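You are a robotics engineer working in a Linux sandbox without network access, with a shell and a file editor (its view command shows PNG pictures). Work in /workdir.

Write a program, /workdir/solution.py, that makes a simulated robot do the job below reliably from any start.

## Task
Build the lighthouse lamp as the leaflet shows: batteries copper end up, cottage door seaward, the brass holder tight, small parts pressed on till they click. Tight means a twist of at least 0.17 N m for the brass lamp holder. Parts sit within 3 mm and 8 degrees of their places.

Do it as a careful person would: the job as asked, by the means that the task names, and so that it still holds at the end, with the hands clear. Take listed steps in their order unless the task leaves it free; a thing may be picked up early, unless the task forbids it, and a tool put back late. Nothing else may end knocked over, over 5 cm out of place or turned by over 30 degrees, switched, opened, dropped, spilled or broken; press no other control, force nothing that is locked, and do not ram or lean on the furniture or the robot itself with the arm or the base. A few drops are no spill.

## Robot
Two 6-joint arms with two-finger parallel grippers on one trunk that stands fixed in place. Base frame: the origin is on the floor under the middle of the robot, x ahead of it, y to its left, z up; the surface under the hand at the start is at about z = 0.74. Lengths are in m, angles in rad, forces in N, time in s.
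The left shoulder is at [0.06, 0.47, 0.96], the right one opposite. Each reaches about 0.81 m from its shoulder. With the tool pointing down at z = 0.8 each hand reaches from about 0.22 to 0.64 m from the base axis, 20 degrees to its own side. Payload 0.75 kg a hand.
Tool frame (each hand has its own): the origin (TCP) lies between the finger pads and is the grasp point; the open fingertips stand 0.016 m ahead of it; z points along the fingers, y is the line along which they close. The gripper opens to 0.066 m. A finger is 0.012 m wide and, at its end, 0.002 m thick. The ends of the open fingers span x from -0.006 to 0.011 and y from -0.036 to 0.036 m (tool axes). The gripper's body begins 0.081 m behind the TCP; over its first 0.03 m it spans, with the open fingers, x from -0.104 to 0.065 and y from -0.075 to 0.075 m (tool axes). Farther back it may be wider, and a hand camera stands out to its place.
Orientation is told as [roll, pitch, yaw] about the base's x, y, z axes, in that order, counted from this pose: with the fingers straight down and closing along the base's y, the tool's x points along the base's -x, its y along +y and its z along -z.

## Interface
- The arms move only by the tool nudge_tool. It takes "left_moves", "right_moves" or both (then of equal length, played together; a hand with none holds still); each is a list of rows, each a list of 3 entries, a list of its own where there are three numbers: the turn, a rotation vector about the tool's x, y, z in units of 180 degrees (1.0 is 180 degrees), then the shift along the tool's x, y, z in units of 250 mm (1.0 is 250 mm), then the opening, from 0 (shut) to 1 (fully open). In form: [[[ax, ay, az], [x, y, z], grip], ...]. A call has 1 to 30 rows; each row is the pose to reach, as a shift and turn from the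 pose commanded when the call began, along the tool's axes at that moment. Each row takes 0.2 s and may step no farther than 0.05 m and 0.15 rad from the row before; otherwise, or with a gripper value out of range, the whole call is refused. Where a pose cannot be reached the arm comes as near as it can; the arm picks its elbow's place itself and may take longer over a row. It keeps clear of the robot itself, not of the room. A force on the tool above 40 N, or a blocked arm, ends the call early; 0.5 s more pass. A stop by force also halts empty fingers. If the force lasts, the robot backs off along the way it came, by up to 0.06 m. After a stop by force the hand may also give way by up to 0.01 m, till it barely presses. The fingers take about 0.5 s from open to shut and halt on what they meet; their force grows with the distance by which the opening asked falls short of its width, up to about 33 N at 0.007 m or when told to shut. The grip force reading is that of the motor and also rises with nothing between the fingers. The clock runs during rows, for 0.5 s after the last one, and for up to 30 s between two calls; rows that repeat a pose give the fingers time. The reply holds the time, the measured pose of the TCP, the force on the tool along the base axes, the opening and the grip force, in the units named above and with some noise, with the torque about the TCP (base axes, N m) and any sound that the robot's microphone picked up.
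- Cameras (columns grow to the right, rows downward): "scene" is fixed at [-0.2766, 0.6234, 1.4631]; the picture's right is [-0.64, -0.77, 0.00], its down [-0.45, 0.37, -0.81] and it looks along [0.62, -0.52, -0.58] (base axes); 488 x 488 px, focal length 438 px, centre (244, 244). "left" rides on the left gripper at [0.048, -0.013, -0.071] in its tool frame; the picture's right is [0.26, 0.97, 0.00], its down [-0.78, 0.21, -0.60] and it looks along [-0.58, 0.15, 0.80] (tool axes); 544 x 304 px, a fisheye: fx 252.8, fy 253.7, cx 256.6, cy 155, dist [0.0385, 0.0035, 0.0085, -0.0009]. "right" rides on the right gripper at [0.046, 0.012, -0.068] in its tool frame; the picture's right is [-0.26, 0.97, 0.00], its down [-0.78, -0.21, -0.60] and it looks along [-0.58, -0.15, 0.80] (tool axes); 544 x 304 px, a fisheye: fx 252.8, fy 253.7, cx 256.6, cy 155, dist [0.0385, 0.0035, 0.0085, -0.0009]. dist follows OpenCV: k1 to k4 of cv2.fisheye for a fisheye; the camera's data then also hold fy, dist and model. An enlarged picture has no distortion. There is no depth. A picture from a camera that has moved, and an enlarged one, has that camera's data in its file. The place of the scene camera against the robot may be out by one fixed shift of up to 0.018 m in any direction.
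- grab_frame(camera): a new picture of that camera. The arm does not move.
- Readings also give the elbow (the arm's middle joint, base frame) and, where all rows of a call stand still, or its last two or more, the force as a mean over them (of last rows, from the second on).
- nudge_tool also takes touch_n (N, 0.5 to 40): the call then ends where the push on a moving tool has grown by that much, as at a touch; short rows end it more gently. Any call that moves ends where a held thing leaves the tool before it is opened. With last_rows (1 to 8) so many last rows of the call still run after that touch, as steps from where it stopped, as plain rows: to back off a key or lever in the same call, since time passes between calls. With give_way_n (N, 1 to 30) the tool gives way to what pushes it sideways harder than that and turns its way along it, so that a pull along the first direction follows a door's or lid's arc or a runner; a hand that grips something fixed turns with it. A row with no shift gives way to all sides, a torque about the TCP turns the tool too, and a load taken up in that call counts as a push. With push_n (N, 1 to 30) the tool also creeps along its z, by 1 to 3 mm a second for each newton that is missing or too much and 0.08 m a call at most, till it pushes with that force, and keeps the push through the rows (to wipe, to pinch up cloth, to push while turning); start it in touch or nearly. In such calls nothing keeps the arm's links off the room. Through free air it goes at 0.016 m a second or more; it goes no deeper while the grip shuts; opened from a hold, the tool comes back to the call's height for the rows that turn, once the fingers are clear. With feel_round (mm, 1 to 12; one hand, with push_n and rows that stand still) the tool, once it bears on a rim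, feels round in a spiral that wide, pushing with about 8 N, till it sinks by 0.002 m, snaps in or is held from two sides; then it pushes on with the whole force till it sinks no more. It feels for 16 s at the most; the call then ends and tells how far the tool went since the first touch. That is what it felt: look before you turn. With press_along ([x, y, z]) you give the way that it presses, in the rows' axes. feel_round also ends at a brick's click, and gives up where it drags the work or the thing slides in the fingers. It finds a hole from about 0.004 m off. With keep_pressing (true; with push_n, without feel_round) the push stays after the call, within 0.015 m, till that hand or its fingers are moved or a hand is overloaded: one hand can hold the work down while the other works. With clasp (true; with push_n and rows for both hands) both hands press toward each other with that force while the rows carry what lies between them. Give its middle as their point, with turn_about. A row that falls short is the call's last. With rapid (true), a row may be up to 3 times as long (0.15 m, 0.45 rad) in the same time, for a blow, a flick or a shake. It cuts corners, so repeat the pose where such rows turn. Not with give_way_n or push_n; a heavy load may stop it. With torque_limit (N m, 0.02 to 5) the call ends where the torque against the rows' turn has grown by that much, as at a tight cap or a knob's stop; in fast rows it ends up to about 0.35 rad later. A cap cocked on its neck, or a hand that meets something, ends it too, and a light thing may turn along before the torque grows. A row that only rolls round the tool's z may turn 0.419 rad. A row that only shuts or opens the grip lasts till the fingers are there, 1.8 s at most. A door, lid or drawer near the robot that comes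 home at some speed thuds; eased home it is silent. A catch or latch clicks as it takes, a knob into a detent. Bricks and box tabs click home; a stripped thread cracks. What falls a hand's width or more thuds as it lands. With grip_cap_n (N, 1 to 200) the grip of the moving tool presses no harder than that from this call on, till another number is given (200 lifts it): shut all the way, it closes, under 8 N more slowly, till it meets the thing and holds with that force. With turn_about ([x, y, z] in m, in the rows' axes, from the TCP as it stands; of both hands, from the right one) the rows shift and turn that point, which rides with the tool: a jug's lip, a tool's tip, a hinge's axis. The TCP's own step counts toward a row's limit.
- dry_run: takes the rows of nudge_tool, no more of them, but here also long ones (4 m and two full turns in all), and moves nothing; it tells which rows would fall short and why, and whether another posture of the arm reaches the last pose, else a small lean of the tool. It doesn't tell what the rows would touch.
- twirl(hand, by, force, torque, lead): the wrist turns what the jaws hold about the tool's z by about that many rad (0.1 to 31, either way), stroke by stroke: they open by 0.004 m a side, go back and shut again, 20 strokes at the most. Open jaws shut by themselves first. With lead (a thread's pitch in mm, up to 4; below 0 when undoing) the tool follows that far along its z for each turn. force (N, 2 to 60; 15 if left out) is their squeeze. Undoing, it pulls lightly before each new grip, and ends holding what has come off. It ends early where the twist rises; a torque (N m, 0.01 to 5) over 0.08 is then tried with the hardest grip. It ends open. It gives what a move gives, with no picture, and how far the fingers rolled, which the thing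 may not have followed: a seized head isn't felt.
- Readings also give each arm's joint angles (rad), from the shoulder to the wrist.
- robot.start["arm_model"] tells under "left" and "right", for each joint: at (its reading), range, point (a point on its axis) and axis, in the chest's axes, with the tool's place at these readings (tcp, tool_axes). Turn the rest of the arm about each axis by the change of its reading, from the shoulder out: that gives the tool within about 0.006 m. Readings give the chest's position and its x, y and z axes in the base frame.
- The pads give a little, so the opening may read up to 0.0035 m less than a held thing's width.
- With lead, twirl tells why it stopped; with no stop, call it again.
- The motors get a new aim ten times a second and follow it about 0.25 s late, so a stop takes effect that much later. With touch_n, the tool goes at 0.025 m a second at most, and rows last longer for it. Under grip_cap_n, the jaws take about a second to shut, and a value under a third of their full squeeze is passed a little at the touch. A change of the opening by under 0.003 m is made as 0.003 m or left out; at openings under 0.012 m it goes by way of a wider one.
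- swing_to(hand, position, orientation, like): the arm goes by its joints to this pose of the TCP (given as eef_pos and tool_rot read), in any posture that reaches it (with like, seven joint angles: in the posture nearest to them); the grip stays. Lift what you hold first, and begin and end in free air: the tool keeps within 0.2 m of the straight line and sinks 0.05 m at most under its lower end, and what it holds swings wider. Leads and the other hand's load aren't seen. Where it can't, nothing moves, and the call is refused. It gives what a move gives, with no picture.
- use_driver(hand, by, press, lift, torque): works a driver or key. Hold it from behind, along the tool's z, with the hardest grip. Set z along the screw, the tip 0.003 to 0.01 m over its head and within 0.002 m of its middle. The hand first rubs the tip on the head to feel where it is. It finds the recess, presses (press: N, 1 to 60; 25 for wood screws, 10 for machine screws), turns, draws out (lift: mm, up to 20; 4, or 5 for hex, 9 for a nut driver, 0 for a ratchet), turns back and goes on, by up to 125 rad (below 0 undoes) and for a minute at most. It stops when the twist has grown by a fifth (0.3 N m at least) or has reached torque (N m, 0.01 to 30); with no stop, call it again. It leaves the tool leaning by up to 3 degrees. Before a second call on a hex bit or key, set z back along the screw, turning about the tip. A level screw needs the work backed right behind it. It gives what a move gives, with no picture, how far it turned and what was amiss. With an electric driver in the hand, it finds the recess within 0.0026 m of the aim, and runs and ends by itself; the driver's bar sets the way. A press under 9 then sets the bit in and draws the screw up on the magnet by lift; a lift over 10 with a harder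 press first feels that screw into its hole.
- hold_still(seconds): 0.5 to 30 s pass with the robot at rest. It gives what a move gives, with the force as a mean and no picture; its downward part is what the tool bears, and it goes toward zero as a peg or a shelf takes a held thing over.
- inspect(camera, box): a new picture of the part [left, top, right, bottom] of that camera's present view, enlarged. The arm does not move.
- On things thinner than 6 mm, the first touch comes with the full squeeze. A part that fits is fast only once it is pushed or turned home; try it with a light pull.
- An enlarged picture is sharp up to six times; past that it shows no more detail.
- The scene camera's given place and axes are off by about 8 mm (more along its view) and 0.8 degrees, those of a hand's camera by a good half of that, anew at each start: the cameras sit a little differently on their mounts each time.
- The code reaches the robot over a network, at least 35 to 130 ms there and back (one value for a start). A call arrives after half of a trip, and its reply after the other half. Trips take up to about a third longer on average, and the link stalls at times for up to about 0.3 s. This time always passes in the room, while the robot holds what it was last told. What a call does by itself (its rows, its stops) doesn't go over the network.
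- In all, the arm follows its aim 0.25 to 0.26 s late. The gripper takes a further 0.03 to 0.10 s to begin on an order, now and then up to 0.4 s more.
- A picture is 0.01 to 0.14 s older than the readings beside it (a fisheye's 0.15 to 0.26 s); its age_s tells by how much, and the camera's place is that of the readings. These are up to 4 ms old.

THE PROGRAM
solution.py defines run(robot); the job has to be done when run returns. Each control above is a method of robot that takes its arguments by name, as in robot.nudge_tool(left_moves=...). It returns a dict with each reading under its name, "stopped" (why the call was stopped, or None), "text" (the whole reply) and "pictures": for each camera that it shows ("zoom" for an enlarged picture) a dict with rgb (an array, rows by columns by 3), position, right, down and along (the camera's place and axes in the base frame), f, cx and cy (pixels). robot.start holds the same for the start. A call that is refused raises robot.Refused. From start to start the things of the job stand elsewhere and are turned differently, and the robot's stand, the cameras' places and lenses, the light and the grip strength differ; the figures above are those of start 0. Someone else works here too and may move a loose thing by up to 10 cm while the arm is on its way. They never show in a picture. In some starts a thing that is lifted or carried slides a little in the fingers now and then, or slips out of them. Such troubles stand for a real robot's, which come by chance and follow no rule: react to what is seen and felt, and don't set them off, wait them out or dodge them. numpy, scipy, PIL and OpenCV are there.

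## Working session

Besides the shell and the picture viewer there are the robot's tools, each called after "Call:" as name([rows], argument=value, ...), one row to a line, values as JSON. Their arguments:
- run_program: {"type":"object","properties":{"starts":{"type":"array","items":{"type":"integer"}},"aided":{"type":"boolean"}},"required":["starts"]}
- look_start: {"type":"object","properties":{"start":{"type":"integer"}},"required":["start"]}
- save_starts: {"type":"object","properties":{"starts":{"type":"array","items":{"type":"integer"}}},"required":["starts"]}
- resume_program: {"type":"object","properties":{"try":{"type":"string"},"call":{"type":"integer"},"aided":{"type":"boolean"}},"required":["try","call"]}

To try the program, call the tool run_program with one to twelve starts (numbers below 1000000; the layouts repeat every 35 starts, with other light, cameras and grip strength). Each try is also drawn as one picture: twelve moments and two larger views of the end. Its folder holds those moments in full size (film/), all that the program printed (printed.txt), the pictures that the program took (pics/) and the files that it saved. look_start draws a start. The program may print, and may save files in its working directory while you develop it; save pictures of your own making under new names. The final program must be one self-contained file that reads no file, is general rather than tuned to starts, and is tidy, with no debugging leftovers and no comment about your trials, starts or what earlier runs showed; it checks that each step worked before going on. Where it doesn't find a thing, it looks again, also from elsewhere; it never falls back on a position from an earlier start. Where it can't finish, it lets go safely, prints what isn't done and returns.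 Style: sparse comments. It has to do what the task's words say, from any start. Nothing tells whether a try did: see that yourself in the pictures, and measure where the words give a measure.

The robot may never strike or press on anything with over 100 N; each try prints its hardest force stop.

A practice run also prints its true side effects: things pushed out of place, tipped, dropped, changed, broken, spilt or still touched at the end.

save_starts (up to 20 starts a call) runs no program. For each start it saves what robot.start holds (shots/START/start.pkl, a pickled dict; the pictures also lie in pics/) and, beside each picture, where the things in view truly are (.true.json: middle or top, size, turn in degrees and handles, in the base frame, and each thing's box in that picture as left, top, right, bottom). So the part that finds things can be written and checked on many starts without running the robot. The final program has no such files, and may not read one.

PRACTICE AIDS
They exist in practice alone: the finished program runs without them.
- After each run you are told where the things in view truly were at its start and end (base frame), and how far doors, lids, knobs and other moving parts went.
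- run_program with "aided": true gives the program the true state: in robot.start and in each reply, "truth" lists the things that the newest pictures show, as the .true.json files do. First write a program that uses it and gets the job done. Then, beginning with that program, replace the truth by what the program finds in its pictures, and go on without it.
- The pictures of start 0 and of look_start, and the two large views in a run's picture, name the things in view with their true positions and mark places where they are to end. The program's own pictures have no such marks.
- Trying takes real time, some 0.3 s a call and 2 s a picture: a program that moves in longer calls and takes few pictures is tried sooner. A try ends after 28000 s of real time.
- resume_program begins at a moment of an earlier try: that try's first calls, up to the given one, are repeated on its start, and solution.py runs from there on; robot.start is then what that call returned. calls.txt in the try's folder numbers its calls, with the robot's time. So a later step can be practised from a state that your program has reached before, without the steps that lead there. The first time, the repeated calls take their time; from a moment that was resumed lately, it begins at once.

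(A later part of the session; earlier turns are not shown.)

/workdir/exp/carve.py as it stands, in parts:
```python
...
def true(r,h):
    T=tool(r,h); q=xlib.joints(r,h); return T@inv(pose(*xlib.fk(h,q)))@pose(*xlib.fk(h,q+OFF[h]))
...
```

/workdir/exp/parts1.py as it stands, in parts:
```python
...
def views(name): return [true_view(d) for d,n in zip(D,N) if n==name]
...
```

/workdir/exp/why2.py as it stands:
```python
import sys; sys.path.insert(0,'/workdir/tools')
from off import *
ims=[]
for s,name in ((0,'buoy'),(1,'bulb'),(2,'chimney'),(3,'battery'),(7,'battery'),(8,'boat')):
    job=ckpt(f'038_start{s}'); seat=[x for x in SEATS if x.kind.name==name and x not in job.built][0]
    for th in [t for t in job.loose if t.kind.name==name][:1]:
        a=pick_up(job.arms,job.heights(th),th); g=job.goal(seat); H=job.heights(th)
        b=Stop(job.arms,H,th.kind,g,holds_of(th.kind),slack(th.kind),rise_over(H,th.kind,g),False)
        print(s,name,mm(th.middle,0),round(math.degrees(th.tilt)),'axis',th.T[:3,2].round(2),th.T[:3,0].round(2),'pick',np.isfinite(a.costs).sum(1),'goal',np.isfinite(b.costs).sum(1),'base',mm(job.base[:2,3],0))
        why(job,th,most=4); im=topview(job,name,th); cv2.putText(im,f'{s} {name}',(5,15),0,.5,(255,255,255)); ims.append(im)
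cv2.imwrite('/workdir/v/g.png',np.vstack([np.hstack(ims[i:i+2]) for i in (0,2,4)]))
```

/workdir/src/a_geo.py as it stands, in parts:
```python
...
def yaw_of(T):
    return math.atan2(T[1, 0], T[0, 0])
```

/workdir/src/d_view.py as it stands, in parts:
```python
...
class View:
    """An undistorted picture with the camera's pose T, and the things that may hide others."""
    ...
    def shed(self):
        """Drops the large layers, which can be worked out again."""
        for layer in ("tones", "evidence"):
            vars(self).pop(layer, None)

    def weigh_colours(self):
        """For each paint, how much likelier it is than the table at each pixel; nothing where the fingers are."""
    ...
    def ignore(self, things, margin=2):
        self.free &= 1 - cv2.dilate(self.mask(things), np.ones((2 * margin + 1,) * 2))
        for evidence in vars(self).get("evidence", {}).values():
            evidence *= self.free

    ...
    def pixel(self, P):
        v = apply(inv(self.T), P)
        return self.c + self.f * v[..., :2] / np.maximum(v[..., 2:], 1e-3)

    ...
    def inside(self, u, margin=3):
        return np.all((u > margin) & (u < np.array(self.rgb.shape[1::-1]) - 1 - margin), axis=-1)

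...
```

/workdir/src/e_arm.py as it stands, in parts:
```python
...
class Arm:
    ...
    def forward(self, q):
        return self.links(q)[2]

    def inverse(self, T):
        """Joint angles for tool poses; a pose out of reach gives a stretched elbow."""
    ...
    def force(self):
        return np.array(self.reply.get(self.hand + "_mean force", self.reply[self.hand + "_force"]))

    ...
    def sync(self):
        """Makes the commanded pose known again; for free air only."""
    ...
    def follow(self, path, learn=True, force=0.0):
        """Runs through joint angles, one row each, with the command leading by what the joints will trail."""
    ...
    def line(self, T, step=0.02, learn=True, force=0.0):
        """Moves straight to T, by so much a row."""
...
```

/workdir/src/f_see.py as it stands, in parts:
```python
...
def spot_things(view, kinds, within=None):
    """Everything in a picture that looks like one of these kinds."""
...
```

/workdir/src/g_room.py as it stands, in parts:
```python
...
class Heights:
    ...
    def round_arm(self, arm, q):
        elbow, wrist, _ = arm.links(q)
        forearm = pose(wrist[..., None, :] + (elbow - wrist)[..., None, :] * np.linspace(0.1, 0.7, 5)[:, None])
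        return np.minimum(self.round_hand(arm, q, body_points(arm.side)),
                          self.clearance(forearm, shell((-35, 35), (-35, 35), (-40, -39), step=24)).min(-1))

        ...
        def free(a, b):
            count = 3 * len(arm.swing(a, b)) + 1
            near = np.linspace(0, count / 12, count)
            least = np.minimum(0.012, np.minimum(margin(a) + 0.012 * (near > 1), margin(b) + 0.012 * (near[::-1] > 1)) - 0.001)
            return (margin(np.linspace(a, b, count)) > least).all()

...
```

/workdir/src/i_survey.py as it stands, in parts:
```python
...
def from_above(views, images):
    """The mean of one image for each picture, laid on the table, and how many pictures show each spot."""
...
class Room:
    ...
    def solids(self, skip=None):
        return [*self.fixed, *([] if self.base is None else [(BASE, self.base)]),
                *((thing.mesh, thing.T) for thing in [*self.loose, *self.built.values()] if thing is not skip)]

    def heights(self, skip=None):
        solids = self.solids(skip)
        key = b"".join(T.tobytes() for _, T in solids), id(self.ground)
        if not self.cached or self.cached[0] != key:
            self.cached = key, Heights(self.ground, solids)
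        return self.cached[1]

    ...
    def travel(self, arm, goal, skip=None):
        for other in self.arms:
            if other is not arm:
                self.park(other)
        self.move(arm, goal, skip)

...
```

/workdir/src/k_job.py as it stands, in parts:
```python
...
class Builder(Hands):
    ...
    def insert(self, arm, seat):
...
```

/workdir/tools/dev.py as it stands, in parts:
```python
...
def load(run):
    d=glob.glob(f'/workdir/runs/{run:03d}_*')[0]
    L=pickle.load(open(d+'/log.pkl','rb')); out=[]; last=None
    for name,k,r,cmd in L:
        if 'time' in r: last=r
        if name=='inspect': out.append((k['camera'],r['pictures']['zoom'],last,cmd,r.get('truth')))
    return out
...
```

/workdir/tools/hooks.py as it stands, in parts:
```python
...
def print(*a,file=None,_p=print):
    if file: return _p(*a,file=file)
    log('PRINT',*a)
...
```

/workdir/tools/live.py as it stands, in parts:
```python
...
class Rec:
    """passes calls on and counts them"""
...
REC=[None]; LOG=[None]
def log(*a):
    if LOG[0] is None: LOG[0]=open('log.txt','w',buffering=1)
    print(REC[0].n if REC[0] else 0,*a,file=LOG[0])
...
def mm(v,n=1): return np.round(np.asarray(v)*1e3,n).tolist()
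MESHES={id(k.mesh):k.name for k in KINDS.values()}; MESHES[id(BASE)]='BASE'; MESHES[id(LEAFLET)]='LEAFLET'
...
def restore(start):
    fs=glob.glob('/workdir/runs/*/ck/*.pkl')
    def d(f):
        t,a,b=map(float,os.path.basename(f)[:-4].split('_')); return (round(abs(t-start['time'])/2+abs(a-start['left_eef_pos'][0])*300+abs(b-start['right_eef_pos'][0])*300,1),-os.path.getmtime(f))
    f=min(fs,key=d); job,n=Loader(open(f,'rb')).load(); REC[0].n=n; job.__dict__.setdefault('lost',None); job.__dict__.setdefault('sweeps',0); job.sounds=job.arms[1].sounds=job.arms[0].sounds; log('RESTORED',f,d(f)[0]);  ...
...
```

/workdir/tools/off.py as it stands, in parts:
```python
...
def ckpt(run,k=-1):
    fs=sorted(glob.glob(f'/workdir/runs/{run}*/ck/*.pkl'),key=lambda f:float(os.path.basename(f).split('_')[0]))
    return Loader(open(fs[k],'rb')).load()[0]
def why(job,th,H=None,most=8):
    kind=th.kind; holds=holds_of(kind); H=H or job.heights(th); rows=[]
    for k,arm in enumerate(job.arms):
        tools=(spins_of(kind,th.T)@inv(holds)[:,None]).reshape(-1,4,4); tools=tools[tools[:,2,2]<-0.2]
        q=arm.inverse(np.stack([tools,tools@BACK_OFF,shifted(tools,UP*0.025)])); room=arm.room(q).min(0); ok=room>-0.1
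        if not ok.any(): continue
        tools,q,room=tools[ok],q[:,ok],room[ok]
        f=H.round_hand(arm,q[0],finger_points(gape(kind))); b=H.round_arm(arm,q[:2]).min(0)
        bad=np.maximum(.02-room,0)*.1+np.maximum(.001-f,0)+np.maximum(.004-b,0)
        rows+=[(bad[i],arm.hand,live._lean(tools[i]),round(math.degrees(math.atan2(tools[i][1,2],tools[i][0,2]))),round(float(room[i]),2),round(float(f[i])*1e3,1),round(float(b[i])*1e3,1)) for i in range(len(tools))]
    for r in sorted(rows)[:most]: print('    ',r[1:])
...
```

```bash
cd /workdir && python3 - <<'E'
import pickle, json, glob, numpy as np
s=pickle.load(open('shots/0/start.pkl','rb'))
print(s['arm_model']['right']['range'])
rows={}
for k in range(35):
    t=json.load(open(f'shots/{k}/pics/000_scene.true.json'))
    seen={}
    for cam in ('scene','left','right'):
        for th in json.load(open(f'shots/{k}/pics/000_{cam}.true.json'))['things']:
            seen[(th['name'],tuple(th['centre']))]=th
    out=[]
    for th in seen.values():
        x,y,z=th['centre']; d=min(np.hypot(x-.06,y-.47),np.hypot(x-.06,y+.47))
        rows.setdefault(th['name'],[]).append((round(d,3),x,y,k))
        if d>0.60: out.append(f"{th['name'].split()[-1]}({x:.2f},{y:.2f},d{d:.2f},yaw{th['yaw']:.0f},t{th['tilt']})")
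    print(k,len(seen),' '.join(out))
for n,r in rows.items(): print(n,len(r),max(r),min(r),'x',min(v[1] for v in r),max(v[1] for v in r),'y',min(v[2] for v in r),max(v[2] for v in r))
E
```

```text
[[-3.05433, 3.05433], [-1.81514, 1.22173], [0.0, 0.0], [0.03491, 3.10669], [-3.05433, 3.05433], [-1.8326, 2.19911], [-3.05433, 3.05433]]
0 16 battery(0.52,0.04,d0.63,yaw-2,t0)
1 16 battery(0.48,-0.01,d0.63,yaw-42,t0) bulb(0.54,-0.00,d0.67,yaw164,t90)
2 16 battery(0.56,-0.10,d0.63,yaw-65,t0) battery(0.56,-0.06,d0.65,yaw116,t0) holder(0.56,0.04,d0.67,yaw26,t0) finial(0.63,0.03,d0.72,yaw-32,t90)
3 16 ring(0.62,0.22,d0.61,yaw-27,t0) ring(0.67,0.42,d0.61,yaw-165,t0) battery(0.75,-0.24,d0.72,yaw-48,t0) battery(0.64,-0.06,d0.71,yaw180,t0) battery(0.76,-0.34,d0.71,yaw-140,t0) bulb(0.60,-0.01,d0.72,yaw6,t90)
4 16 battery(0.50,-0.03,d0.62,yaw124,t0) glass(0.68,0.39,d0.63,yaw111,t0) cottage(0.58,0.02,d0.68,yaw-35,t0) bulb(0.60,-0.20,d0.61,yaw-99,t90)
5 16 ring(0.59,0.07,d0.66,yaw157,t0) battery(0.61,-0.18,d0.62,yaw6,t0) battery(0.62,-0.04,d0.71,yaw-112,t0) bulb(0.58,-0.06,d0.66,yaw15,t90)
6 16 battery(0.56,0.05,d0.66,yaw84,t0)
7 16 battery(0.64,-0.05,d0.72,yaw-98,t0) holder(0.59,0.14,d0.62,yaw64,t0) bulb(0.54,-0.04,d0.65,yaw79,t90)
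8 16 battery(0.64,-0.30,d0.60,yaw-162,t0) glass(0.59,0.18,d0.61,yaw-41,t0) finial(0.63,-0.10,d0.68,yaw-68,t90)
9 16 battery(0.62,0.09,d0.67,yaw15,t0) cottage(0.70,-0.17,d0.71,yaw108,t0)
10 16 gallery(0.54,-0.05,d0.64,yaw138,t0)
11 16 ring(0.54,0.11,d0.60,yaw-47,t0) battery(0.60,-0.15,d0.62,yaw-139,t0) bulb(0.52,-0.07,d0.61,yaw13,t90)
12 16 battery(0.69,-0.21,d0.68,yaw-50,t0) finial(0.50,0.01,d0.64,yaw68,t90)
13 16 
14 16 ring(0.54,0.04,d0.64,yaw-96,t0) battery(0.61,-0.20,d0.61,yaw120,t0) roof(0.70,-0.32,d0.66,yaw71,t0)
15 16 cottage(0.62,-0.22,d0.62,yaw173,t0)
16 16 ring(0.71,0.32,d0.67,yaw71,t0) battery(0.63,-0.12,d0.67,yaw26,t0) gallery(0.62,0.26,d0.60,yaw-169,t0) bulb(0.57,-0.11,d0.63,yaw-31,t90)
17 16 ring(0.55,0.01,d0.67,yaw-42,t0) bulb(0.57,-0.14,d0.61,yaw-96,t90)
18 16 ring(0.64,0.04,d0.72,yaw176,t0) battery(0.63,-0.15,d0.65,yaw-174,t0) finial(0.57,0.12,d0.62,yaw-8,t90)
19 16 ring(0.67,0.34,d0.62,yaw-76,t0) cottage(0.57,0.01,d0.69,yaw83,t0) holder(0.59,0.13,d0.63,yaw0,t0)
20 16 battery(0.58,-0.09,d0.64,yaw92,t0) bulb(0.61,-0.16,d0.63,yaw-2,t90)
21 16 
22 16 battery(0.52,0.07,d0.61,yaw147,t0) cottage(0.70,-0.16,d0.71,yaw-4,t0) holder(0.58,0.07,d0.65,yaw59,t0)
23 16 ring(0.55,0.09,d0.62,yaw-162,t0) ring(0.57,-0.14,d0.61,yaw-65,t0) battery(0.54,-0.06,d0.63,yaw171,t0)
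24 16 ring(0.56,-0.00,d0.68,yaw-87,t0) ring(0.57,0.10,d0.63,yaw-93,t0) battery(0.65,-0.28,d0.62,yaw14,t0) bulb(0.57,-0.14,d0.61,yaw93,t90)
25 16 battery(0.58,-0.04,d0.68,yaw49,t0) gallery(0.59,0.15,d0.62,yaw-155,t0) bulb(0.60,0.03,d0.70,yaw-82,t90)
26 16 ring(0.67,0.30,d0.64,yaw-27,t0) battery(0.66,-0.25,d0.63,yaw-141,t0) battery(0.64,-0.02,d0.73,yaw-26,t0)
27 16 ring(0.60,0.05,d0.68,yaw35,t0) holder(0.46,0.01,d0.60,yaw-152,t0)
28 16 
29 16 ring(0.55,0.05,d0.65,yaw110,t0)
30 16 ring(0.59,0.06,d0.67,yaw55,t0) ring(0.61,0.15,d0.64,yaw-55,t0) battery(0.57,-0.12,d0.62,yaw-36,t0) gallery(0.67,0.24,d0.65,yaw-73,t0) cottage(0.72,-0.37,d0.66,yaw-92,t0) bulb(0.61,-0.13,d0.65,yaw57,t90)
31 16 ring(0.71,0.27,d0.68,yaw-104,t0) cottage(0.64,0.09,d0.69,yaw151,t0)
32 16 ring(0.62,0.03,d0.71,yaw122,t0) battery(0.58,-0.14,d0.61,yaw174,t0)
33 16 cottage(0.69,-0.26,d0.66,yaw-156,t0) holder(0.61,0.01,d0.72,yaw-167,t0) bulb(0.56,-0.04,d0.65,yaw19,t90)
34 16 ring(0.58,0.14,d0.61,yaw67,t0) cottage(0.65,-0.11,d0.69,yaw-113,t0) roof(0.69,-0.37,d0.64,yaw59,t0) holder(0.59,0.07,d0.66,yaw132,t0)
tower ring 175 (np.float64(0.718), 0.638, 0.044, 18) (np.float64(0.198), 0.251, 0.418, 4) x 0.214 0.713 y -0.363 0.638
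night light battery 105 (np.float64(0.733), 0.64, -0.022, 26) (np.float64(0.161), 0.215, -0.428, 17) x 0.215 0.759 y -0.521 0.236
lighthouse gallery 35 (np.float64(0.649), 0.667, 0.241, 30) (np.float64(0.247), 0.25, 0.312, 6) x 0.228 0.667 y -0.047 0.594
lantern glass 35 (np.float64(0.629), 0.683, 0.385, 4) (np.float64(0.204), 0.26, 0.509, 6) x 0.247 0.683 y 0.133 0.581
lantern dome 35 (np.float64(0.557), 0.56, 0.225, 24) (np.float64(0.205), 0.264, 0.493, 21) x 0.22 0.561 y 0.064 0.653
toy cottage 35 (np.float64(0.712), 0.705, -0.168, 9) (np.float64(0.212), 0.259, -0.396, 27) x 0.254 0.717 y -0.396 0.188
cottage roof 35 (np.float64(0.655), 0.697, -0.317, 14) (np.float64(0.206), 0.254, -0.4, 10) x 0.241 0.697 y -0.492 -0.118
brass lamp holder 34 (np.float64(0.718), 0.609, 0.008, 33) (np.float64(0.214), 0.27, 0.431, 21) x 0.217 0.622 y -0.191 0.495
night light bulb 35 (np.float64(0.716), 0.604, -0.005, 3) (np.float64(0.297), 0.337, -0.364, 34) x 0.199 0.616 y -0.546 0.184
brass finial 35 (np.float64(0.724), 0.633, 0.027, 2) (np.float64(0.236), 0.196, -0.277, 23) x 0.196 0.633 y -0.343 0.52
toy buoy 1 (np.float64(0.335), 0.284, 0.221, 14) (np.float64(0.335), 0.284, 0.221, 14) x 0.284 0.284 y 0.221 0.221
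```

```bash
cd /workdir && python3 - <<'E'
import re
s=open('tools/off.py').read()
s=s.replace("round(float(b[i])*1e3,1)) for","round(float(b[i])*1e3,1),q[:,i].round(2).tolist()) for")
open('tools/off.py','w').write(s)
E
python3 exp/why2.py | cut -c1-200; ls runs/038_start0/ck | head -3; grep -n "moved\|PLAN" runs/038_start[0468]/log.txt | grep -i "buoy" | cut -c1-170
```

```text
0 buoy [562.0, -46.0, 748.0] 90 axis [-0.01 -1.   -0.01] [-0.    0.01 -1.  ] pick [0 0] goal [11 11] base [408.0, -2.0]
     ('right', 45, 89, -0.02, 2.0, 7.0, [[0.52, 1.17, 0.81, 0.89, 0.91, -1.52], [0.47, 1.03, 0.98, 0.91, 0.93, -1.59], [0.52, 1.12, 0.83, 0.87, 0.93, -1.49]])
     ('right', 53, 89, -0.03, 2.0, 4.4, [[0.49, 1.18, 0.88, 1.1, 0.9, -1.72], [0.43, 1.05, 1.05, 1.12, 0.93, -1.8], [0.49, 1.12, 0.91, 1.08, 0.91, -1.69]])
     ('right', -38, 89, -0.03, 2.1, 7.0, [[0.54, 1.19, 0.74, 0.7, 0.96, 1.79], [0.5, 1.04, 0.91, 0.71, 0.96, 1.73], [0.54, 1.13, 0.76, 0.68, 0.98, 1.81]])
     ('right', 45, 89, -0.03, -0.1, 7.0, [[0.52, 1.18, 0.8, 0.89, 0.91, -1.52], [0.47, 1.04, 0.98, 0.91, 0.92, -1.59], [0.52, 1.13, 0.82, 0.87, 0.93, -1.49]])
1 bulb [539.0, -11.0, 746.0] 90 axis [-0.96  0.29 -0.  ] [ 0. -0. -1.] pick [0 0] goal [57  7] base [414.0, 148.0]
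     ('left', 30, -17, -0.03, 0.2, 3.0, [[-0.87, 1.19, 0.67, 0.37, 0.86, -0.76], [-0.89, 1.01, 0.89, 0.4, 0.83, -0.81], [-0.87, 1.14, 0.68, 0.36, 0.9, -0.74]])
     ('left', 30, -17, -0.05, -2.4, 6.1, [[-0.87, 1.2, 0.65, 0.37, 0.87, -0.76], [-0.89, 1.02, 0.88, 0.39, 0.83, -0.81], [-0.87, 1.15, 0.66, 0.36, 0.9, -0.74]])
     ('left', 30, -17, -0.06, -5.4, 3.1, [[-0.87, 1.22, 0.63, 0.36, 0.88, -0.75], [-0.89, 1.03, 0.87, 0.39, 0.83, -0.8], [-0.87, 1.17, 0.64, 0.35, 0.91, -0.74]])
     ('left', 38, -17, 0.05, -0.1, -12.3, [[-0.9, 1.11, 0.88, 0.59, 0.67, -0.98], [-0.92, 0.95, 1.09, 0.64, 0.65, -1.06], [-0.9, 1.06, 0.9, 0.57, 0.7, -0.95]])
2 chimney [644.0, -234.0, 747.0] 90 axis [ 0.16 -0.99  0.  ] [ 0. -0. -1.] pick [0 0] goal [24 42] base [459.0, -47.0]
3 battery [754.0, -241.0, 765.0] 0 axis [-0. -0.  1.] [1.   0.08 0.  ] pick [0 0] goal [ 0 42] base [511.0, -1.0]
     ('right', 60, 5, 0.02, 20.0, 7.0, [[0.4, 1.13, 0.97, -1.51, 0.27, 1.68], [0.42, 0.95, 1.26, -1.88, 0.31, 2.07], [0.4, 1.07, 0.99, -1.4, 0.28, 1.56]])
     ('right', 60, 35, 0.01, 20.0, 7.0, [[0.23, 1.14, 0.94, 1.46, 0.33, -1.65], [0.2, 0.96, 1.24, 1.77, 0.36, -1.99], [0.23, 1.09, 0.97, 1.37, 0.33, -1.55]])
     ('right', 60, 5, 0.0, 20.0, 5.5, [[0.39, 1.15, 0.94, -1.48, 0.27, 1.64], [0.42, 0.96, 1.25, -1.86, 0.3, 2.05], [0.39, 1.09, 0.97, -1.37, 0.28, 1.53]])
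     ('right', 53, 5, 0.0, 20.0, 13.0, [[0.39, 1.15, 0.85, -0.79, 0.35, 0.95], [0.41, 0.95, 1.15, -1.07, 0.29, 1.26], [0.39, 1.09, 0.87, -0.72, 0.37, 0.88]])
7 battery [646.0, -54.0, 764.0] 0 axis [-0.01  0.    1.  ] [ 1.   -0.04  0.01] pick [0 5] goal [50 30] base [460.0, 97.0]
     ('right', 45, 27, 0.02, 9.3, 20.0, [[0.65, 1.13, 0.83, -0.31, 0.42, 0.41], [0.66, 0.93, 1.12, -0.41, 0.34, 0.52], [0.65, 1.08, 0.84, -0.29, 0.46, 0.38]])
     ('right', 45, 27, 0.04, 11.4, 20.0, [[0.65, 1.11, 0.85, -0.32, 0.41, 0.42], [0.66, 0.92, 1.13, -0.42, 0.34, 0.52], [0.65, 1.06, 0.86, -0.3, 0.45, 0.39]])
     ('right', 45, 37, 0.03, 9.3, 20.0, [[0.61, 1.12, 0.85, 0.07, 0.39, -0.1], [0.61, 0.92, 1.13, 0.1, 0.3, -0.13], [0.61, 1.07, 0.86, 0.07, 0.43, -0.1]])
     ('right', 45, 37, 0.05, 11.4, 20.0, [[0.61, 1.1, 0.87, 0.07, 0.38, -0.11], [0.61, 0.91, 1.15, 0.1, 0.3, -0.14], [0.61, 1.05, 0.88, 0.07, 0.42, -0.1]])
8 boat [585.0, -67.0, 751.0] 1 axis [-0.02 -0.    1.  ] [-0.15  0.99 -0.  ] pick [0 0] goal [21 48] base [467.0, -1.0]
157.6_0.425_0.248.pkl
200.6_0.426_0.248.pkl
250.3_0.250_0.435.pkl
runs/038_start4/log.txt:68:171 PLAN buoy [306.0, 109.0, 748.0] 90 left lean -15 halt ([408.0, 531.0], 90) 1.7s
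runs/038_start4/log.txt:70:173   TROUBLE in fill : the buoy has moved
runs/038_start4/log.txt:71:173 PRINT Setback: the buoy has moved.
runs/038_start4/log.txt:72:173 PLAN buoy [306.0, 108.0, 748.0] 110 left lean -13 halt ([372.0, 364.0], 110) 2.4s
runs/038_start4/log.txt:79:189 PLAN buoy [386.0, 364.0, 748.0] 110 left lean -35 halt ([408.0, 553.0], 26) 2.6s
runs/038_start4/log.txt:86:203 PLAN buoy [408.0, 546.0, 755.0] 0 left lean 7 halt None 0.1s
runs/038_start6/log.txt:67:164 PLAN buoy [571.0, 208.0, 747.0] 110 left lean -5 halt ([504.0, 520.0], 110) 2.0s
runs/038_start6/log.txt:74:182 PLAN buoy [504.0, 534.0, 748.0] 110 left lean -35 halt ([443.0, 334.0], 26) 2.0s
runs/038_start6/log.txt:81:198 PLAN buoy [446.0, 340.0, 755.0] 0 left lean 7 halt None 0.1s
runs/038_start6/log.txt:83:200   TROUBLE in fill : the buoy has moved
runs/038_start6/log.txt:84:200 PRINT Setback: the buoy has moved.
runs/038_start6/log.txt:85:200 PLAN buoy [442.0, 333.0, 755.0] 0 left lean 8 halt None 0.2s
runs/038_start8/log.txt:74:168 PLAN buoy [302.0, -87.0, 749.0] 90 right lean 0 halt ([340.0, -149.0], 90) 1.8s
runs/038_start8/log.txt:76:170   TROUBLE in fill : the buoy has moved
runs/038_start8/log.txt:77:170 PRINT Setback: the buoy has moved.
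runs/038_start8/log.txt:78:170 PLAN buoy [304.0, -89.0, 748.0] 110 right lean -5 halt ([355.0, -174.0], 110) 2.5s
runs/038_start8/log.txt:85:183 PLAN buoy [348.0, -162.0, 748.0] 110 right lean -35 halt ([295.0, -6.0], 26) 2.5s
runs/038_start8/log.txt:92:196 PLAN buoy [292.0, 0.0, 755.0] 0 left lean 7 halt None 0.1s
```

```bash
cd /workdir && grep -n "CHECKPOINT" runs/038_start3/log.txt | head -3; cat > exp/lim.py <<'E'
import os
os.environ['OMP_NUM_THREADS']=os.environ['OPENBLAS_NUM_THREADS']='1'
import sys; sys.path.insert(0,'/workdir/tools')
from live import *
import traceback
def run(robot):
    REC[0]=rb=Rec(robot)
    try:
        job=restore(robot.start); arm=job.arms[1]
        q=np.array([-0.05,1.1,0.6,0,0.5,0])+arm.offsets
        log(arm.forward(q)[:3,3],job.heights().round_arm(arm,q))
        job.travel(arm,q)
        for q2,q4 in ((0.6,0.5),(0.8,0.25),(0.4,0.7)):
          for q1 in (1.1,1.14,1.16,1.18,1.19,1.2,1.21,1.22,1.23,1.25):
            q=np.array([-0.05,q1,q2,0,q4,0])+arm.offsets
            try: arm.follow(np.linspace(arm.joints,q,3)[1:])
            except Trouble as e: log(e); arm.sync()
            log(q1,'cmd',arm.inverse(arm.command).round(3),'read',np.round(arm.reply['right_joint angles'],3),mm(gap(arm.tool,arm.forward(q))[:3]),arm.force.round(),[l for l in arm.reply['text'].split('\n') if 'allow' in l][:1] if q1>1.2 else '')
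    except Exception: log(traceback.format_exc()[-1200:])
E
cp exp/lim.py solution.py
```

```text
3:82 CHECKPOINT 0  t 155.6
23:111 CHECKPOINT 1 battery t 205.2
```

Call:
resume_program(try="038_start3", call=82)

```text
start 3: the program ran to its end; ended at 219 s after 38 calls; force stops 0; side effects: none; picture: runs/039_start3/film.png
truly, at the start (base frame, m): tower ring middle [0.58, 0.474, 0.754], turned 10.0 degrees; tower ring middle [0.342, 0.079, 0.754], turned 121.0 degrees; tower ring middle [0.618, 0.22, 0.754], turned -27.0 degrees; tower ring middle [0.669, 0.423, 0.754], turned -165.0 degrees; tower ring middle [0.327, 0.304, 0.754], turned -72.0 degrees; night light battery middle [0.748, -0.244, 0.765], turned -48.0 degrees; night light battery middle [0.637, -0.063, 0.765], turned 180.0 degrees; night light battery middle [0.759, -0.337, 0.765], turned -140.0 degrees; lighthouse gallery middle [0.424, 0.39, 0.749], turned -14.0 degrees; lantern glass middle [0.542, 0.249, 0.767], turned 94.0 degrees; lantern dome middle [0.407, 0.196, 0.759], turned -126.0 degrees; toy cottage middle [0.343, -0.311, 0.769], turned 30.0 degrees; cottage roof middle [0.501, -0.396, 0.758], turned -49.0 degrees; brass lamp holder middle [0.575, 0.378, 0.751], turned 170.0 degrees; night light bulb middle [0.604, -0.005, 0.748], turned 6.0 degrees; brass finial middle [0.349, -0.009, 0.747], turned -147.0 degrees
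truly, at the end (base frame, m): tower ring middle [0.58, 0.474, 0.754], turned 10.0 degrees; tower ring middle [0.342, 0.079, 0.754], turned 121.0 degrees; tower ring middle [0.618, 0.22, 0.754], turned -27.0 degrees; tower ring middle [0.669, 0.423, 0.754], turned -165.0 degrees; tower ring middle [0.327, 0.304, 0.754], turned -72.0 degrees; night light battery middle [0.748, -0.244, 0.765], turned -48.0 degrees; night light battery middle [0.637, -0.063, 0.765], turned 180.0 degrees; lighthouse gallery middle [0.424, 0.39, 0.749], turned -14.0 degrees; lantern glass middle [0.542, 0.249, 0.767], turned 94.0 degrees; lantern dome middle [0.407, 0.196, 0.759], turned -126.0 degrees; toy cottage middle [0.343, -0.311, 0.769], turned 30.0 degrees; cottage roof middle [0.501, -0.396, 0.758], turned -49.0 degrees; brass lamp holder middle [0.575, 0.378, 0.751], turned 170.0 degrees; night light bulb middle [0.604, -0.005, 0.748], turned 6.0 degrees; brass finial middle [0.349, -0.009, 0.747], turned -147.0 degrees; chimney pot middle [0.696, -0.24, 0.747], turned -52.0 degrees
```

```bash
cd /workdir && cut -c1-260 runs/039_start3/log.txt
```

```text
82 RESTORED /workdir/runs/038_start3/ck/155.6_0.505_0.248.pkl 0.2
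82 [ 0.8111 -0.5152  0.8873] 0.02
86 1.1 cmd [-0.056  1.052  0.602  0.008  0.493 -0.008] read [-0.051  1.098  0.     0.604  0.     0.497 -0.002] [-0.5, -0.7, -0.0] [ 8. -0. -2.] 
87 1.14 cmd [-0.055  1.128  0.585  0.008  0.494 -0.008] read [-0.052  1.136  0.     0.6    0.014  0.499 -0.016] [0.4, -0.7, 3.8] [-5.  0.  1.] 
88 1.16 cmd [-0.05   1.151  0.583 -0.     0.504  0.001] read [-0.052  1.168  0.     0.588  0.003  0.506 -0.002] [0.2, -1.5, -0.7] [-5.  0.  1.] 
89 1.18 cmd [-0.049  1.169  0.601 -0.002  0.494  0.002] read [-0.052  1.18   0.     0.606 -0.002  0.496  0.003] [-0.7, -1.3, -1.2] [0. 0. 1.] 
90 1.19 cmd [-0.049  1.18   0.583 -0.002  0.504  0.002] read [-0.051  1.189  0.     0.606 -0.003  0.496  0.005] [-0.3, -0.6, 0.4] [-5.  0.  1.] 
91 1.2 cmd [-0.048  1.192  0.579 -0.002  0.507 -0.004] read [-0.051  1.208  0.     0.585 -0.003  0.511 -0.003] [0.1, -0.3, -1.1] [-9.  0.  1.] 
92 1.21 cmd [-0.048  1.2    0.598  0.003  0.496  0.002] read [-0.051  1.21   0.     0.604  0.009  0.497 -0.003] [-0.6, 0.9, -0.9] [1. 0. 1.] ["right joints allow a turn about the tool's z of: [2.967, -2.967]"]
93 1.22 cmd [-0.048  1.211  0.579 -0.005  0.506  0.003] read [-0.051  1.218  0.     0.595  0.     0.508  0.   ] [0.0, 0.0, 2.3] [-4.  0.  2.] ["right joints allow a turn about the tool's z of: [2.967, -2.967]"]
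94 1.23 cmd [-0.048  1.222  0.58  -0.006  0.496  0.003] read [-0.051  1.225  0.     0.595 -0.002  0.492  0.   ] [2.7, -0.5, 6.9] [ 1. -0.  1.] ["right joints allow a turn about the tool's z of: [2.967, -2.967]"]
95    REPLY nudge_tool None right hand out of reach, approached as far as the arm can: row 2 (row 2: joint 2 at its end (1 is at the shoulder); short by 0.011 m and 0.017 rad)
95 the right arm was held up
96 1.25 cmd [-0.05   1.196  0.608 -0.007  0.484  0.006] read [-0.051  1.225  0.     0.616 -0.003  0.489  0.003] [2.2, -0.7, 12.6] [ 0. -0. -0.] []
97 1.1 cmd [-0.048  1.054  0.798  0.002  0.243 -0.003] read [-0.049  1.093  0.     0.81  -0.009  0.246  0.005] [-0.8, 0.6, 2.4] [ 9. -0. -2.] 
98 1.14 cmd [-0.053  1.132  0.779  0.006  0.252 -0.006] read [-0.049  1.134  0.     0.81  -0.005  0.246  0.005] [-1.0, 0.9, 0.6] [-7.  0.  1.] 
99 1.16 cmd [-0.053  1.155  0.775  0.007  0.255 -0.007] read [-0.049  1.162  0.     0.798  0.     0.246  0.003] [0.4, 0.2, -0.0] [-7.  0.  2.] 
100 1.18 cmd [-0.053  1.174  0.775  0.007  0.257 -0.008] read [-0.051  1.18   0.     0.78   0.012  0.251 -0.028] [4.3, -0.8, 8.6] [-7.  0.  5.] 
101 1.19 cmd [-0.048  1.185  0.794 -0.002  0.257  0.001] read [-0.051  1.182  0.     0.78  -0.01   0.253 -0.021] [5.9, -0.9, 14.9] [ 1. -0.  9.] 
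102 1.2 cmd [-0.048  1.198  0.798  0.005  0.257  0.005] read [-0.051  1.182  0.     0.785  0.019  0.239 -0.049] [8.1, 0.5, 22.0] [ 2.  0. 14.] 
103 the right arm was held up
104 1.21 cmd [-0.048  1.156  0.769 -0.025  0.243 -0.029] read [-0.047  1.183  0.     0.778 -0.017  0.246 -0.04 ] [10.6, -0.1, 29.2] [-2.  1.  1.] []
105 the right arm was held up
106 1.22 cmd [-0.051  1.154  0.778  0.01   0.223 -0.049] read [-0.051  1.183  0.     0.785  0.016  0.229 -0.066] [13.4, -0.8, 36.9] [-2.  0.  1.] []
107 the right arm was held up
108 1.23 cmd [-0.049  1.155  0.776 -0.018  0.23  -0.038] read [-0.049  1.183  0.     0.784  0.002  0.234 -0.065] [15.1, -0.4, 43.6] [-2.  1.  1.] []
109    REPLY nudge_tool None right hand out of reach, approached as far as the arm can: row 2 (row 2: joint 2 at its end (1 is at the shoulder); short by 0.011 m and 0.017 rad)
109 the right arm was held up
110 1.25 cmd [-0.048  1.157  0.778 -0.023  0.218 -0.046] read [-0.047  1.185  0.     0.787 -0.031  0.222 -0.045] [20.1, -1.0, 57.5] [-3. -0.  0.] []
111 1.1 cmd [-0.052  1.054  0.382  0.002  0.701  0.003] read [-0.049  1.096  0.     0.37   0.     0.721  0.   ] [0.3, 1.4, 14.2] [-2.  0. -1.] 
112 1.14 cmd [-0.053  1.132  0.405  0.003  0.686  0.002] read [-0.049  1.216  0.     0.271 -0.002  0.766  0.003] [1.9, 0.1, -8.9] [-4.  0.  0.] 
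113 1.16 cmd [-0.053  1.113  0.409  0.003  0.682  0.002] read [-0.051  1.189  0.     0.347  0.009  0.719  0.   ] [1.8, 0.5, -1.1] [ 7. -0. -1.] 
114 1.18 cmd [-0.053  1.128  0.413 -0.004  0.678 -0.004] read [-0.051  1.166  0.     0.417 -0.003  0.688 -0.003] [0.4, -1.3, 5.1] [ 2.  0. -2.] 
115 1.19 cmd [-0.053  1.178  0.394  0.001  0.69   0.002] read [-0.051  1.18   0.     0.428 -0.007  0.681  0.009] [-0.6, -1.8, -1.1] [-5.  0.  0.] 
116 1.2 cmd [-0.048  1.192  0.39   0.003  0.694 -0.006] read [-0.049  1.21   0.     0.387 -0.002  0.707 -0.002] [-0.1, 0.1, -2.7] [-6.  0.  1.] 
117 1.21 cmd [-0.048  1.199  0.407  0.004  0.685 -0.006] read [-0.049  1.216  0.     0.412  0.012  0.691 -0.016] [-1.3, 1.9, -7.9] [-3.  0.  0.] ["right joints allow a turn about the tool's z of: [2.967, -2.967]"]
118 1.22 cmd [-0.048  1.21   0.388 -0.005  0.697  0.004] read [-0.049  1.218  0.     0.408  0.     0.691 -0.003] [-0.1, 0.4, -1.0] [-1. -0.  1.] ["right joints allow a turn about the tool's z of: [2.967, -2.967]"]
119 1.23 cmd [-0.048  1.222  0.384 -0.005  0.701  0.005] read [-0.049  1.227  0.     0.414  0.002  0.688 -0.003] [-0.3, 0.4, -2.1] [ 3. -0.  0.] ["right joints allow a turn about the tool's z of: [2.967, -2.967]"]
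120 1.25 cmd [-0.048  1.244  0.38  -0.005  0.706  0.006] read [-0.049  1.23   0.     0.447 -0.003  0.674 -0.003] [-1.6, 0.0, -1.5] [ 2. -0.  1.] ["right joints allow a turn about the tool's z of: [0.0, 0.0]"]
```

```bash
cd /workdir && grep -v "line z\|press\|sink" runs/038_start7/log.txt | cut -c1-200 | sed -n 1,60p; cat tools/show.py
```

```text
82 base [460.3, 97.5] -0.003776727793502365 [[0.4, 3.1, -8.9, -20.2, 5.0, -8.2], [4.4, -0.9, 8.3, -26.7, 2.4, -82.4]]
82 FOUND 19 holder:0.95 finial:0.96 roof:0.98 battery:0.89 chimney:1.00 cottage:0.95 boat:0.96 gallery:0.88 ring 51:0.93 dome:0.94 ring 59:0.92 bulb:0.82 buoy:0.96 ring 43:0.90 ring 55:0.85 ring 47:0.
83 CHECKPOINT 0  t 151.6
83 PLAN holder [589.0, 135.0, 750.0] 0 left lean 15 halt ([320.0, 144.0], 0) 3.0s
85   refit holder True 0.91 [-1.5, -0.3, 0.8] [-0.1, -0.3, 0.0]
92   hold 0.85 447 w 22.5 [-1.3, 0.6, 0.4] [0.4, 0.5, 0.0] at [2.6, 0.6, 10.0] lean 15
94   hold 0.89 489 w 22.3 [0.1, -0.0, -0.2] [-0.4, -0.1, 0.2] at [2.7, 0.6, 9.8] lean 15
98 PLAN battery [646.0, -54.0, 764.0] 0 right lean 45 halt None 0.2s
101   refit battery False 0.89 [0.0, 0.0, 0.0] [0.0, 0.0, 0.0]
101   TROUBLE in fill : the battery is not where it was
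101 PRINT Setback: the battery is not where it was.
101   TROUBLE in fill : the battery cannot be brought to its place
101 PRINT Setback: the battery cannot be brought to its place.
101   TROUBLE in fill : the battery cannot be brought to its place
101 PRINT Setback: the battery cannot be brought to its place.
101   TROUBLE in fill : the battery cannot be brought to its place
101 PRINT Setback: the battery cannot be brought to its place.
101   TROUBLE in fill : the battery cannot be brought to its place
101 PRINT Setback: the battery cannot be brought to its place.
101   TROUBLE in fill : the battery cannot be brought to its place
101 PRINT Setback: the battery cannot be brought to its place.
101   TROUBLE in fill : the battery cannot be brought to its place
101 PRINT Setback: the battery cannot be brought to its place.
101   TROUBLE in fill : the battery cannot be brought to its place
101 PRINT Setback: the battery cannot be brought to its place.
101   TROUBLE in fill : the battery cannot be brought to its place
101 PRINT Setback: the battery cannot be brought to its place.
101   TROUBLE in fill : the battery cannot be brought to its place
101 PRINT Setback: the battery cannot be brought to its place.
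101   TROUBLE in fill : the battery cannot be brought to its place
101 PRINT Setback: the battery cannot be brought to its place.
101   TROUBLE in fill : the battery cannot be brought to its place
101 PRINT Setback: the battery cannot be brought to its place.
102 END ['battery', 'battery', 'battery', 'buoy', 'boat', 'cottage', 'roof', 'chimney', 'ring 59', 'ring 55', 'ring 51', 'ring 47', 'ring 43', 'gallery', 'holder', 'bulb', 'glass', 'dome', 'finial'] 3
"""show.py run pattern... : montage of kept views with their outlines"""
import sys; sys.path.insert(0,'/workdir/tools')
from dev import *
def mesh_of(n): return KINDS[n].mesh if n in KINDS else globals()[n]
def load_view(f):
    p=pickle.load(open(f,'rb')); v=View(dict(rgb=cv2.imdecode(p['png'],1),f=p['f'],cx=p['c'][0]+.5,cy=p['c'][1]+.5),p['T'])
    v.__dict__.update({k:p[k] for k in p if k not in('png','c','blockers')}); v.blockers=[(finger_mesh(v.width),v.tool)]+[(mesh_of(n),T) for n,T in p['blockers']]
    v.arm=Dummy(None); v.arm.wood=p['wood']; v.name=f.split('/')[-1][:-4]; return v
def files(run,*pats): return sorted({f for p in pats for f in glob.glob(f'/workdir/runs/{run}*/views/*{p}*')})
if __name__=='__main__':
    fs=files(*sys.argv[1:]); ims=[]; cols=2 if len(fs)<=4 else 3 if len(fs)<=6 else 4 if len(fs)<=12 else 6; size=min(544,1500//cols)
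    for f in fs[:30]:
        v=load_view(f); im=draw(v,[(mesh_of(n),T) for n,T in v.things],1); k=size/max(im.shape); im=cv2.resize(im,None,fx=k,fy=k,interpolation=cv2.INTER_AREA)
        cv2.putText(im,v.name,(3,12),0,.42,(0,255,0),1); ims.append(im)
    mont(ims,'/workdir/v/g.png',cols)
```

```bash
cd /workdir && ls runs/038_start7/views | tr '\n' ' '; grep FOUND runs/038_start7/log.txt; python3 tools/show.py 038_start7 0101 survey16 survey17 survey18; python3 - <<'E'
import sys; sys.path.insert(0,'/workdir/tools')
from off import *
job=ckpt('038_start7')
for t in job.loose:
    if t.kind.name=='battery': print(mm(t.middle,0),round(math.degrees(t.tilt)),t.quality)
print([(MESHES[id(m)],mm(T[:3,3],0),yaw_of(T)) for m,T in job.fixed])
import json
for th in json.load(open('shots/7/pics/000_scene.true.json'))['things']:
    if 'batt' in th['name']: print(th)
E
```

```text
0082_survey00.pkl 0082_survey01.pkl 0082_survey02.pkl 0082_survey03.pkl 0082_survey04.pkl 0082_survey05.pkl 0082_survey06.pkl 0082_survey07.pkl 0082_survey08.pkl 0082_survey09.pkl 0082_survey10.pkl 0082_survey11.pkl 0082_survey12.pkl 0082_survey13.pkl 0082_survey14.pkl 0082_survey15.pkl 0082_survey16.pkl 0082_survey17.pkl 0082_survey18.pkl 0082_survey19.pkl 0082_survey20.pkl 0082_survey21.pkl 0082_survey22.pkl 0082_survey23.pkl 0085_refitholder.pkl 0092_holdholder.pkl 0094_holdholder.pkl 0101_refitbattery.pkl 82 FOUND 19 holder:0.95 finial:0.96 roof:0.98 battery:0.89 chimney:1.00 cottage:0.95 boat:0.96 gallery:0.88 ring 51:0.93 dome:0.94 ring 59:0.92 bulb:0.82 buoy:0.96 ring 43:0.90 ring 55:0.85 ring 47:0.84 battery:0.83 glass:0.58 battery:0.63 [('LEAFLET', [703.0, -12.0], -0.09), ('rack', [558.0, -173.0], 1.57)]
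[646.0, -54.0, 764.0] 0 0.8853101801874272
[344.0, -210.0, 764.0] 1 0.8262826306342442
[663.0, -60.0, 747.0] 90 0.6254262292323459
[('LEAFLET', [703.0, -12.0, 740.0], -0.09163454576151181), ('rack', [558.0, -173.0, 746.0], 1.566992595322411)]
{'name': 'night light battery', 'centre': [0.644, -0.048, 0.765], 'size': [0.014, 0.014, 0.05], 'yaw': -98.0, 'tilt': 0, 'foot_top_z': [0.74, 0.79]}
{'name': 'night light battery', 'centre': [0.343, -0.207, 0.765], 'size': [0.014, 0.014, 0.05], 'yaw': -21.0, 'tilt': 0, 'foot_top_z': [0.74, 0.79], 'box': [320, 156, 328, 173]}
{'name': 'night light battery', 'centre': [0.267, -0.174, 0.765], 'size': [0.014, 0.014, 0.05], 'yaw': 24.0, 'tilt': 0, 'foot_top_z': [0.74, 0.79], 'box': [343, 176, 351, 193]}
```

View /workdir/v/g.png

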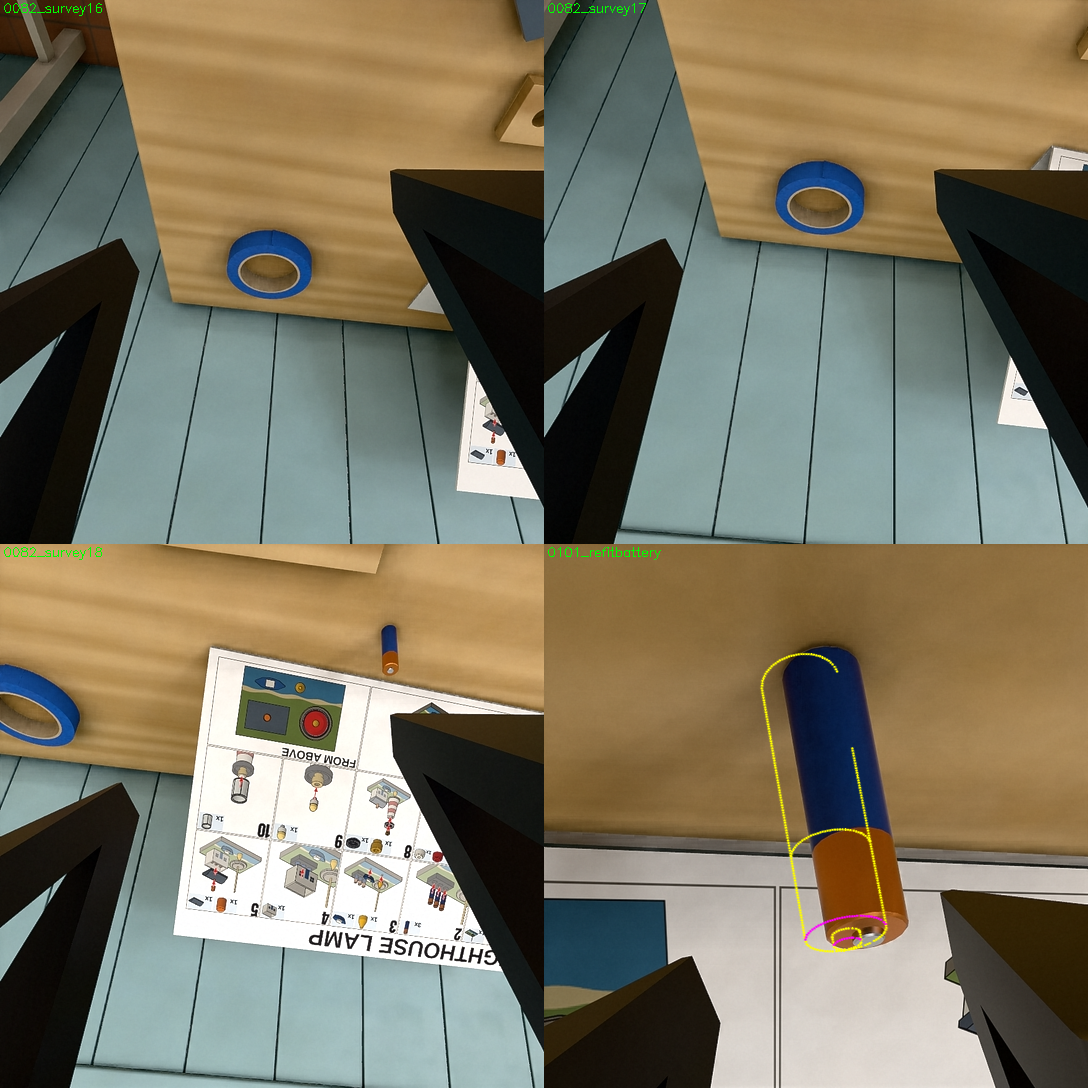

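```bash
cd /workdir && cat exp/prof.py; cat > exp/stock.py <<'E'
"""stock.py RUN [kind]: sightings in the saved survey views"""
import sys; sys.path.insert(0,'/workdir/tools')
from off import *
def survey_views(run,job):
    fs=sorted(glob.glob(f'/workdir/runs/{run}*/views/*survey*')); first=os.path.basename(fs[0])[:4]; out=[]
    for f in fs:
        if not os.path.basename(f).startswith(first): continue
        p=pickle.load(open(f,'rb')); v=View(dict(rgb=cv2.imdecode(p['png'],1),f=p['f'],cx=p['c'][0]+.5,cy=p['c'][1]+.5),p['T'])
        v.arm=job.arms[p['hand']=='right']; v.width,v.read=p['width'],p['read']; out.append(v.arm.aim(v))
    return out
if __name__=='__main__':
    job=ckpt(sys.argv[1],0); views=survey_views(sys.argv[1],job); job.loose=[]; job.fixed=job.fixed[:1]
    P=np.array([float(v) for v in sys.argv[3:6]])
    for k,v in enumerate(views):
        v.weigh_colours(); v.ignore(job.solids())
        found=spot_things(v,KINDS.values()); u=v.pixel(P)
        print(k,u.round() if v.inside(u) else '',bool(v.inside(u) and v.free[int(u[1]),int(u[0])]),[(mm(t.middle,0),round(math.degrees(t.tilt)),round(t.quality,2)) for t in found if t.kind.name==sys.argv[2]]); v.shed()
E
python3 exp/stock.py 038_start7 battery 0.269 -0.18 0.765
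```

```text
import sys; sys.path.insert(0,'/workdir/tools')
import resource
def rss(t): print(t,resource.getrusage(0).ru_maxrss//1024,'MB',round(time.process_time(),1),'s')
from live import *
import live; live.keep=lambda *a,**k:None
rss('import')
REC[0]=Rec.__new__(Rec); REC[0].n=0
run=sys.argv[1]
job,n=Loader(open(glob.glob(f'/workdir/runs/{run}/ck/*.pkl')[0],'rb')).load()
old={(t.kind.name,round(t.quality,2)) for t in job.loose}
views=[]
for f in sorted(glob.glob(f'/workdir/runs/{run}/views/*survey*')):
    p=pickle.load(open(f,'rb')); v=View(dict(rgb=cv2.imdecode(p['png'],1),f=p['f'],cx=p['c'][0]+.5,cy=p['c'][1]+.5),p['T'])
    v.arm=job.arms[p['hand']=='right']; v.width=p['width']; v.read=p['read']; views.append(v.arm.aim(v))
print(v.rgb.shape); rss('views')
import cProfile,pstats; pr=cProfile.Profile(); pr.enable()
fit_mount(job.arms[0],views[:12]); rss('mount')
job,n=Loader(open(glob.glob(f'/workdir/runs/{run}/ck/*.pkl')[0],'rb')).load()
s=sum((sight_base(v,.5) for v in views),[]); rss('sight')
find_leaflet(views); rss('leaflet')
job.take_stock(views); rss('stock')
print(old^{(t.kind.name,round(t.quality,2)) for t in job.loose})
job.ground=np.where(FLOOR_PLAN[..., 0] < 0.68, TABLE + 0.165, TABLE + 0.3); job.varied_postures(job.arms[0],job.base[:3,3]+UP*.03); rss('postures')
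pr.disable(); pstats.Stats(pr).sort_stats('tottime').print_stats(10)
0  False []
1  False []
2  False []
3  False []
4  False []
5  False []
6  False [([646.0, -54.0, 764.0], 0, np.float64(0.89))]
7  False []
8  False []
9  False [([646.0, -53.0, 765.0], 0, np.float64(0.84))]
10  False [([647.0, -53.0, 764.0], 0, np.float64(0.78)), ([663.0, -61.0, 747.0], 90, np.float64(0.44))]
11  False [([647.0, -53.0, 764.0], 0, np.float64(0.64)), ([663.0, -60.0, 747.0], 90, np.float64(0.63))]
12  False []
13  False []
14  False []
15  False []
16  False []
17  False []
18  False [([644.0, -51.0, 764.0], 0, np.float64(0.88))]
19  False [([645.0, -51.0, 764.0], 0, np.float64(0.85))]
20  False [([645.0, -52.0, 764.0], 0, np.float64(0.86))]
21  False [([645.0, -51.0, 764.0], 0, np.float64(0.8))]
22  False [([646.0, -51.0, 765.0], 0, np.float64(0.85)), ([665.0, -46.0, 749.0], 89, np.float64(0.47))]
23 [246. 113.] True [([344.0, -210.0, 764.0], 1, np.float64(0.83)), ([647.0, -51.0, 765.0], 0, np.float64(0.76)), ([663.0, -47.0, 747.0], 90, np.float64(0.56)), ([825.0, -410.0, 747.0], 90, np.float64(0.49)), ([816.0, -407.0, 747.0], 90, np.float64(0.61))]
```

```bash
cd /workdir && python3 tools/show.py 038_start7 survey23 survey22 survey12 survey11 && python3 - <<'E'
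import sys; sys.path.insert(0,'/workdir/tools'); sys.path.insert(0,'/workdir/exp')
from stock import *
job=ckpt('038_start7',0); views=survey_views('038_start7',job)
for v in views: v.weigh_colours(); v.shed()
_,count=from_above(views,[v.bare for v in views])
im=np.clip(count*40,0,255).astype(np.uint8).T[::-1,::-1]
im=cv2.cvtColor(np.ascontiguousarray(im),cv2.COLOR_GRAY2BGR)
for x in (0.2,0.4,0.6,0.8): cv2.line(im,(0,int(499-x/GRID)),(899,int(499-x/GRID)),(0,0,255),1)
for y in (-.6,-.3,0,.3,.6): cv2.line(im,(int(899-(y+.9)/GRID),0),(int(899-(y+.9)/GRID),499),(0,0,255),1)
g=cv2.imread('v/g.png'); g=cv2.resize(g,(900,900)); cv2.imwrite('v/g.png',np.vstack([g,im]))
print(views[0].rgb.shape,views[0].f)
E
```

```text
(544, 544, 3) 391.7
```

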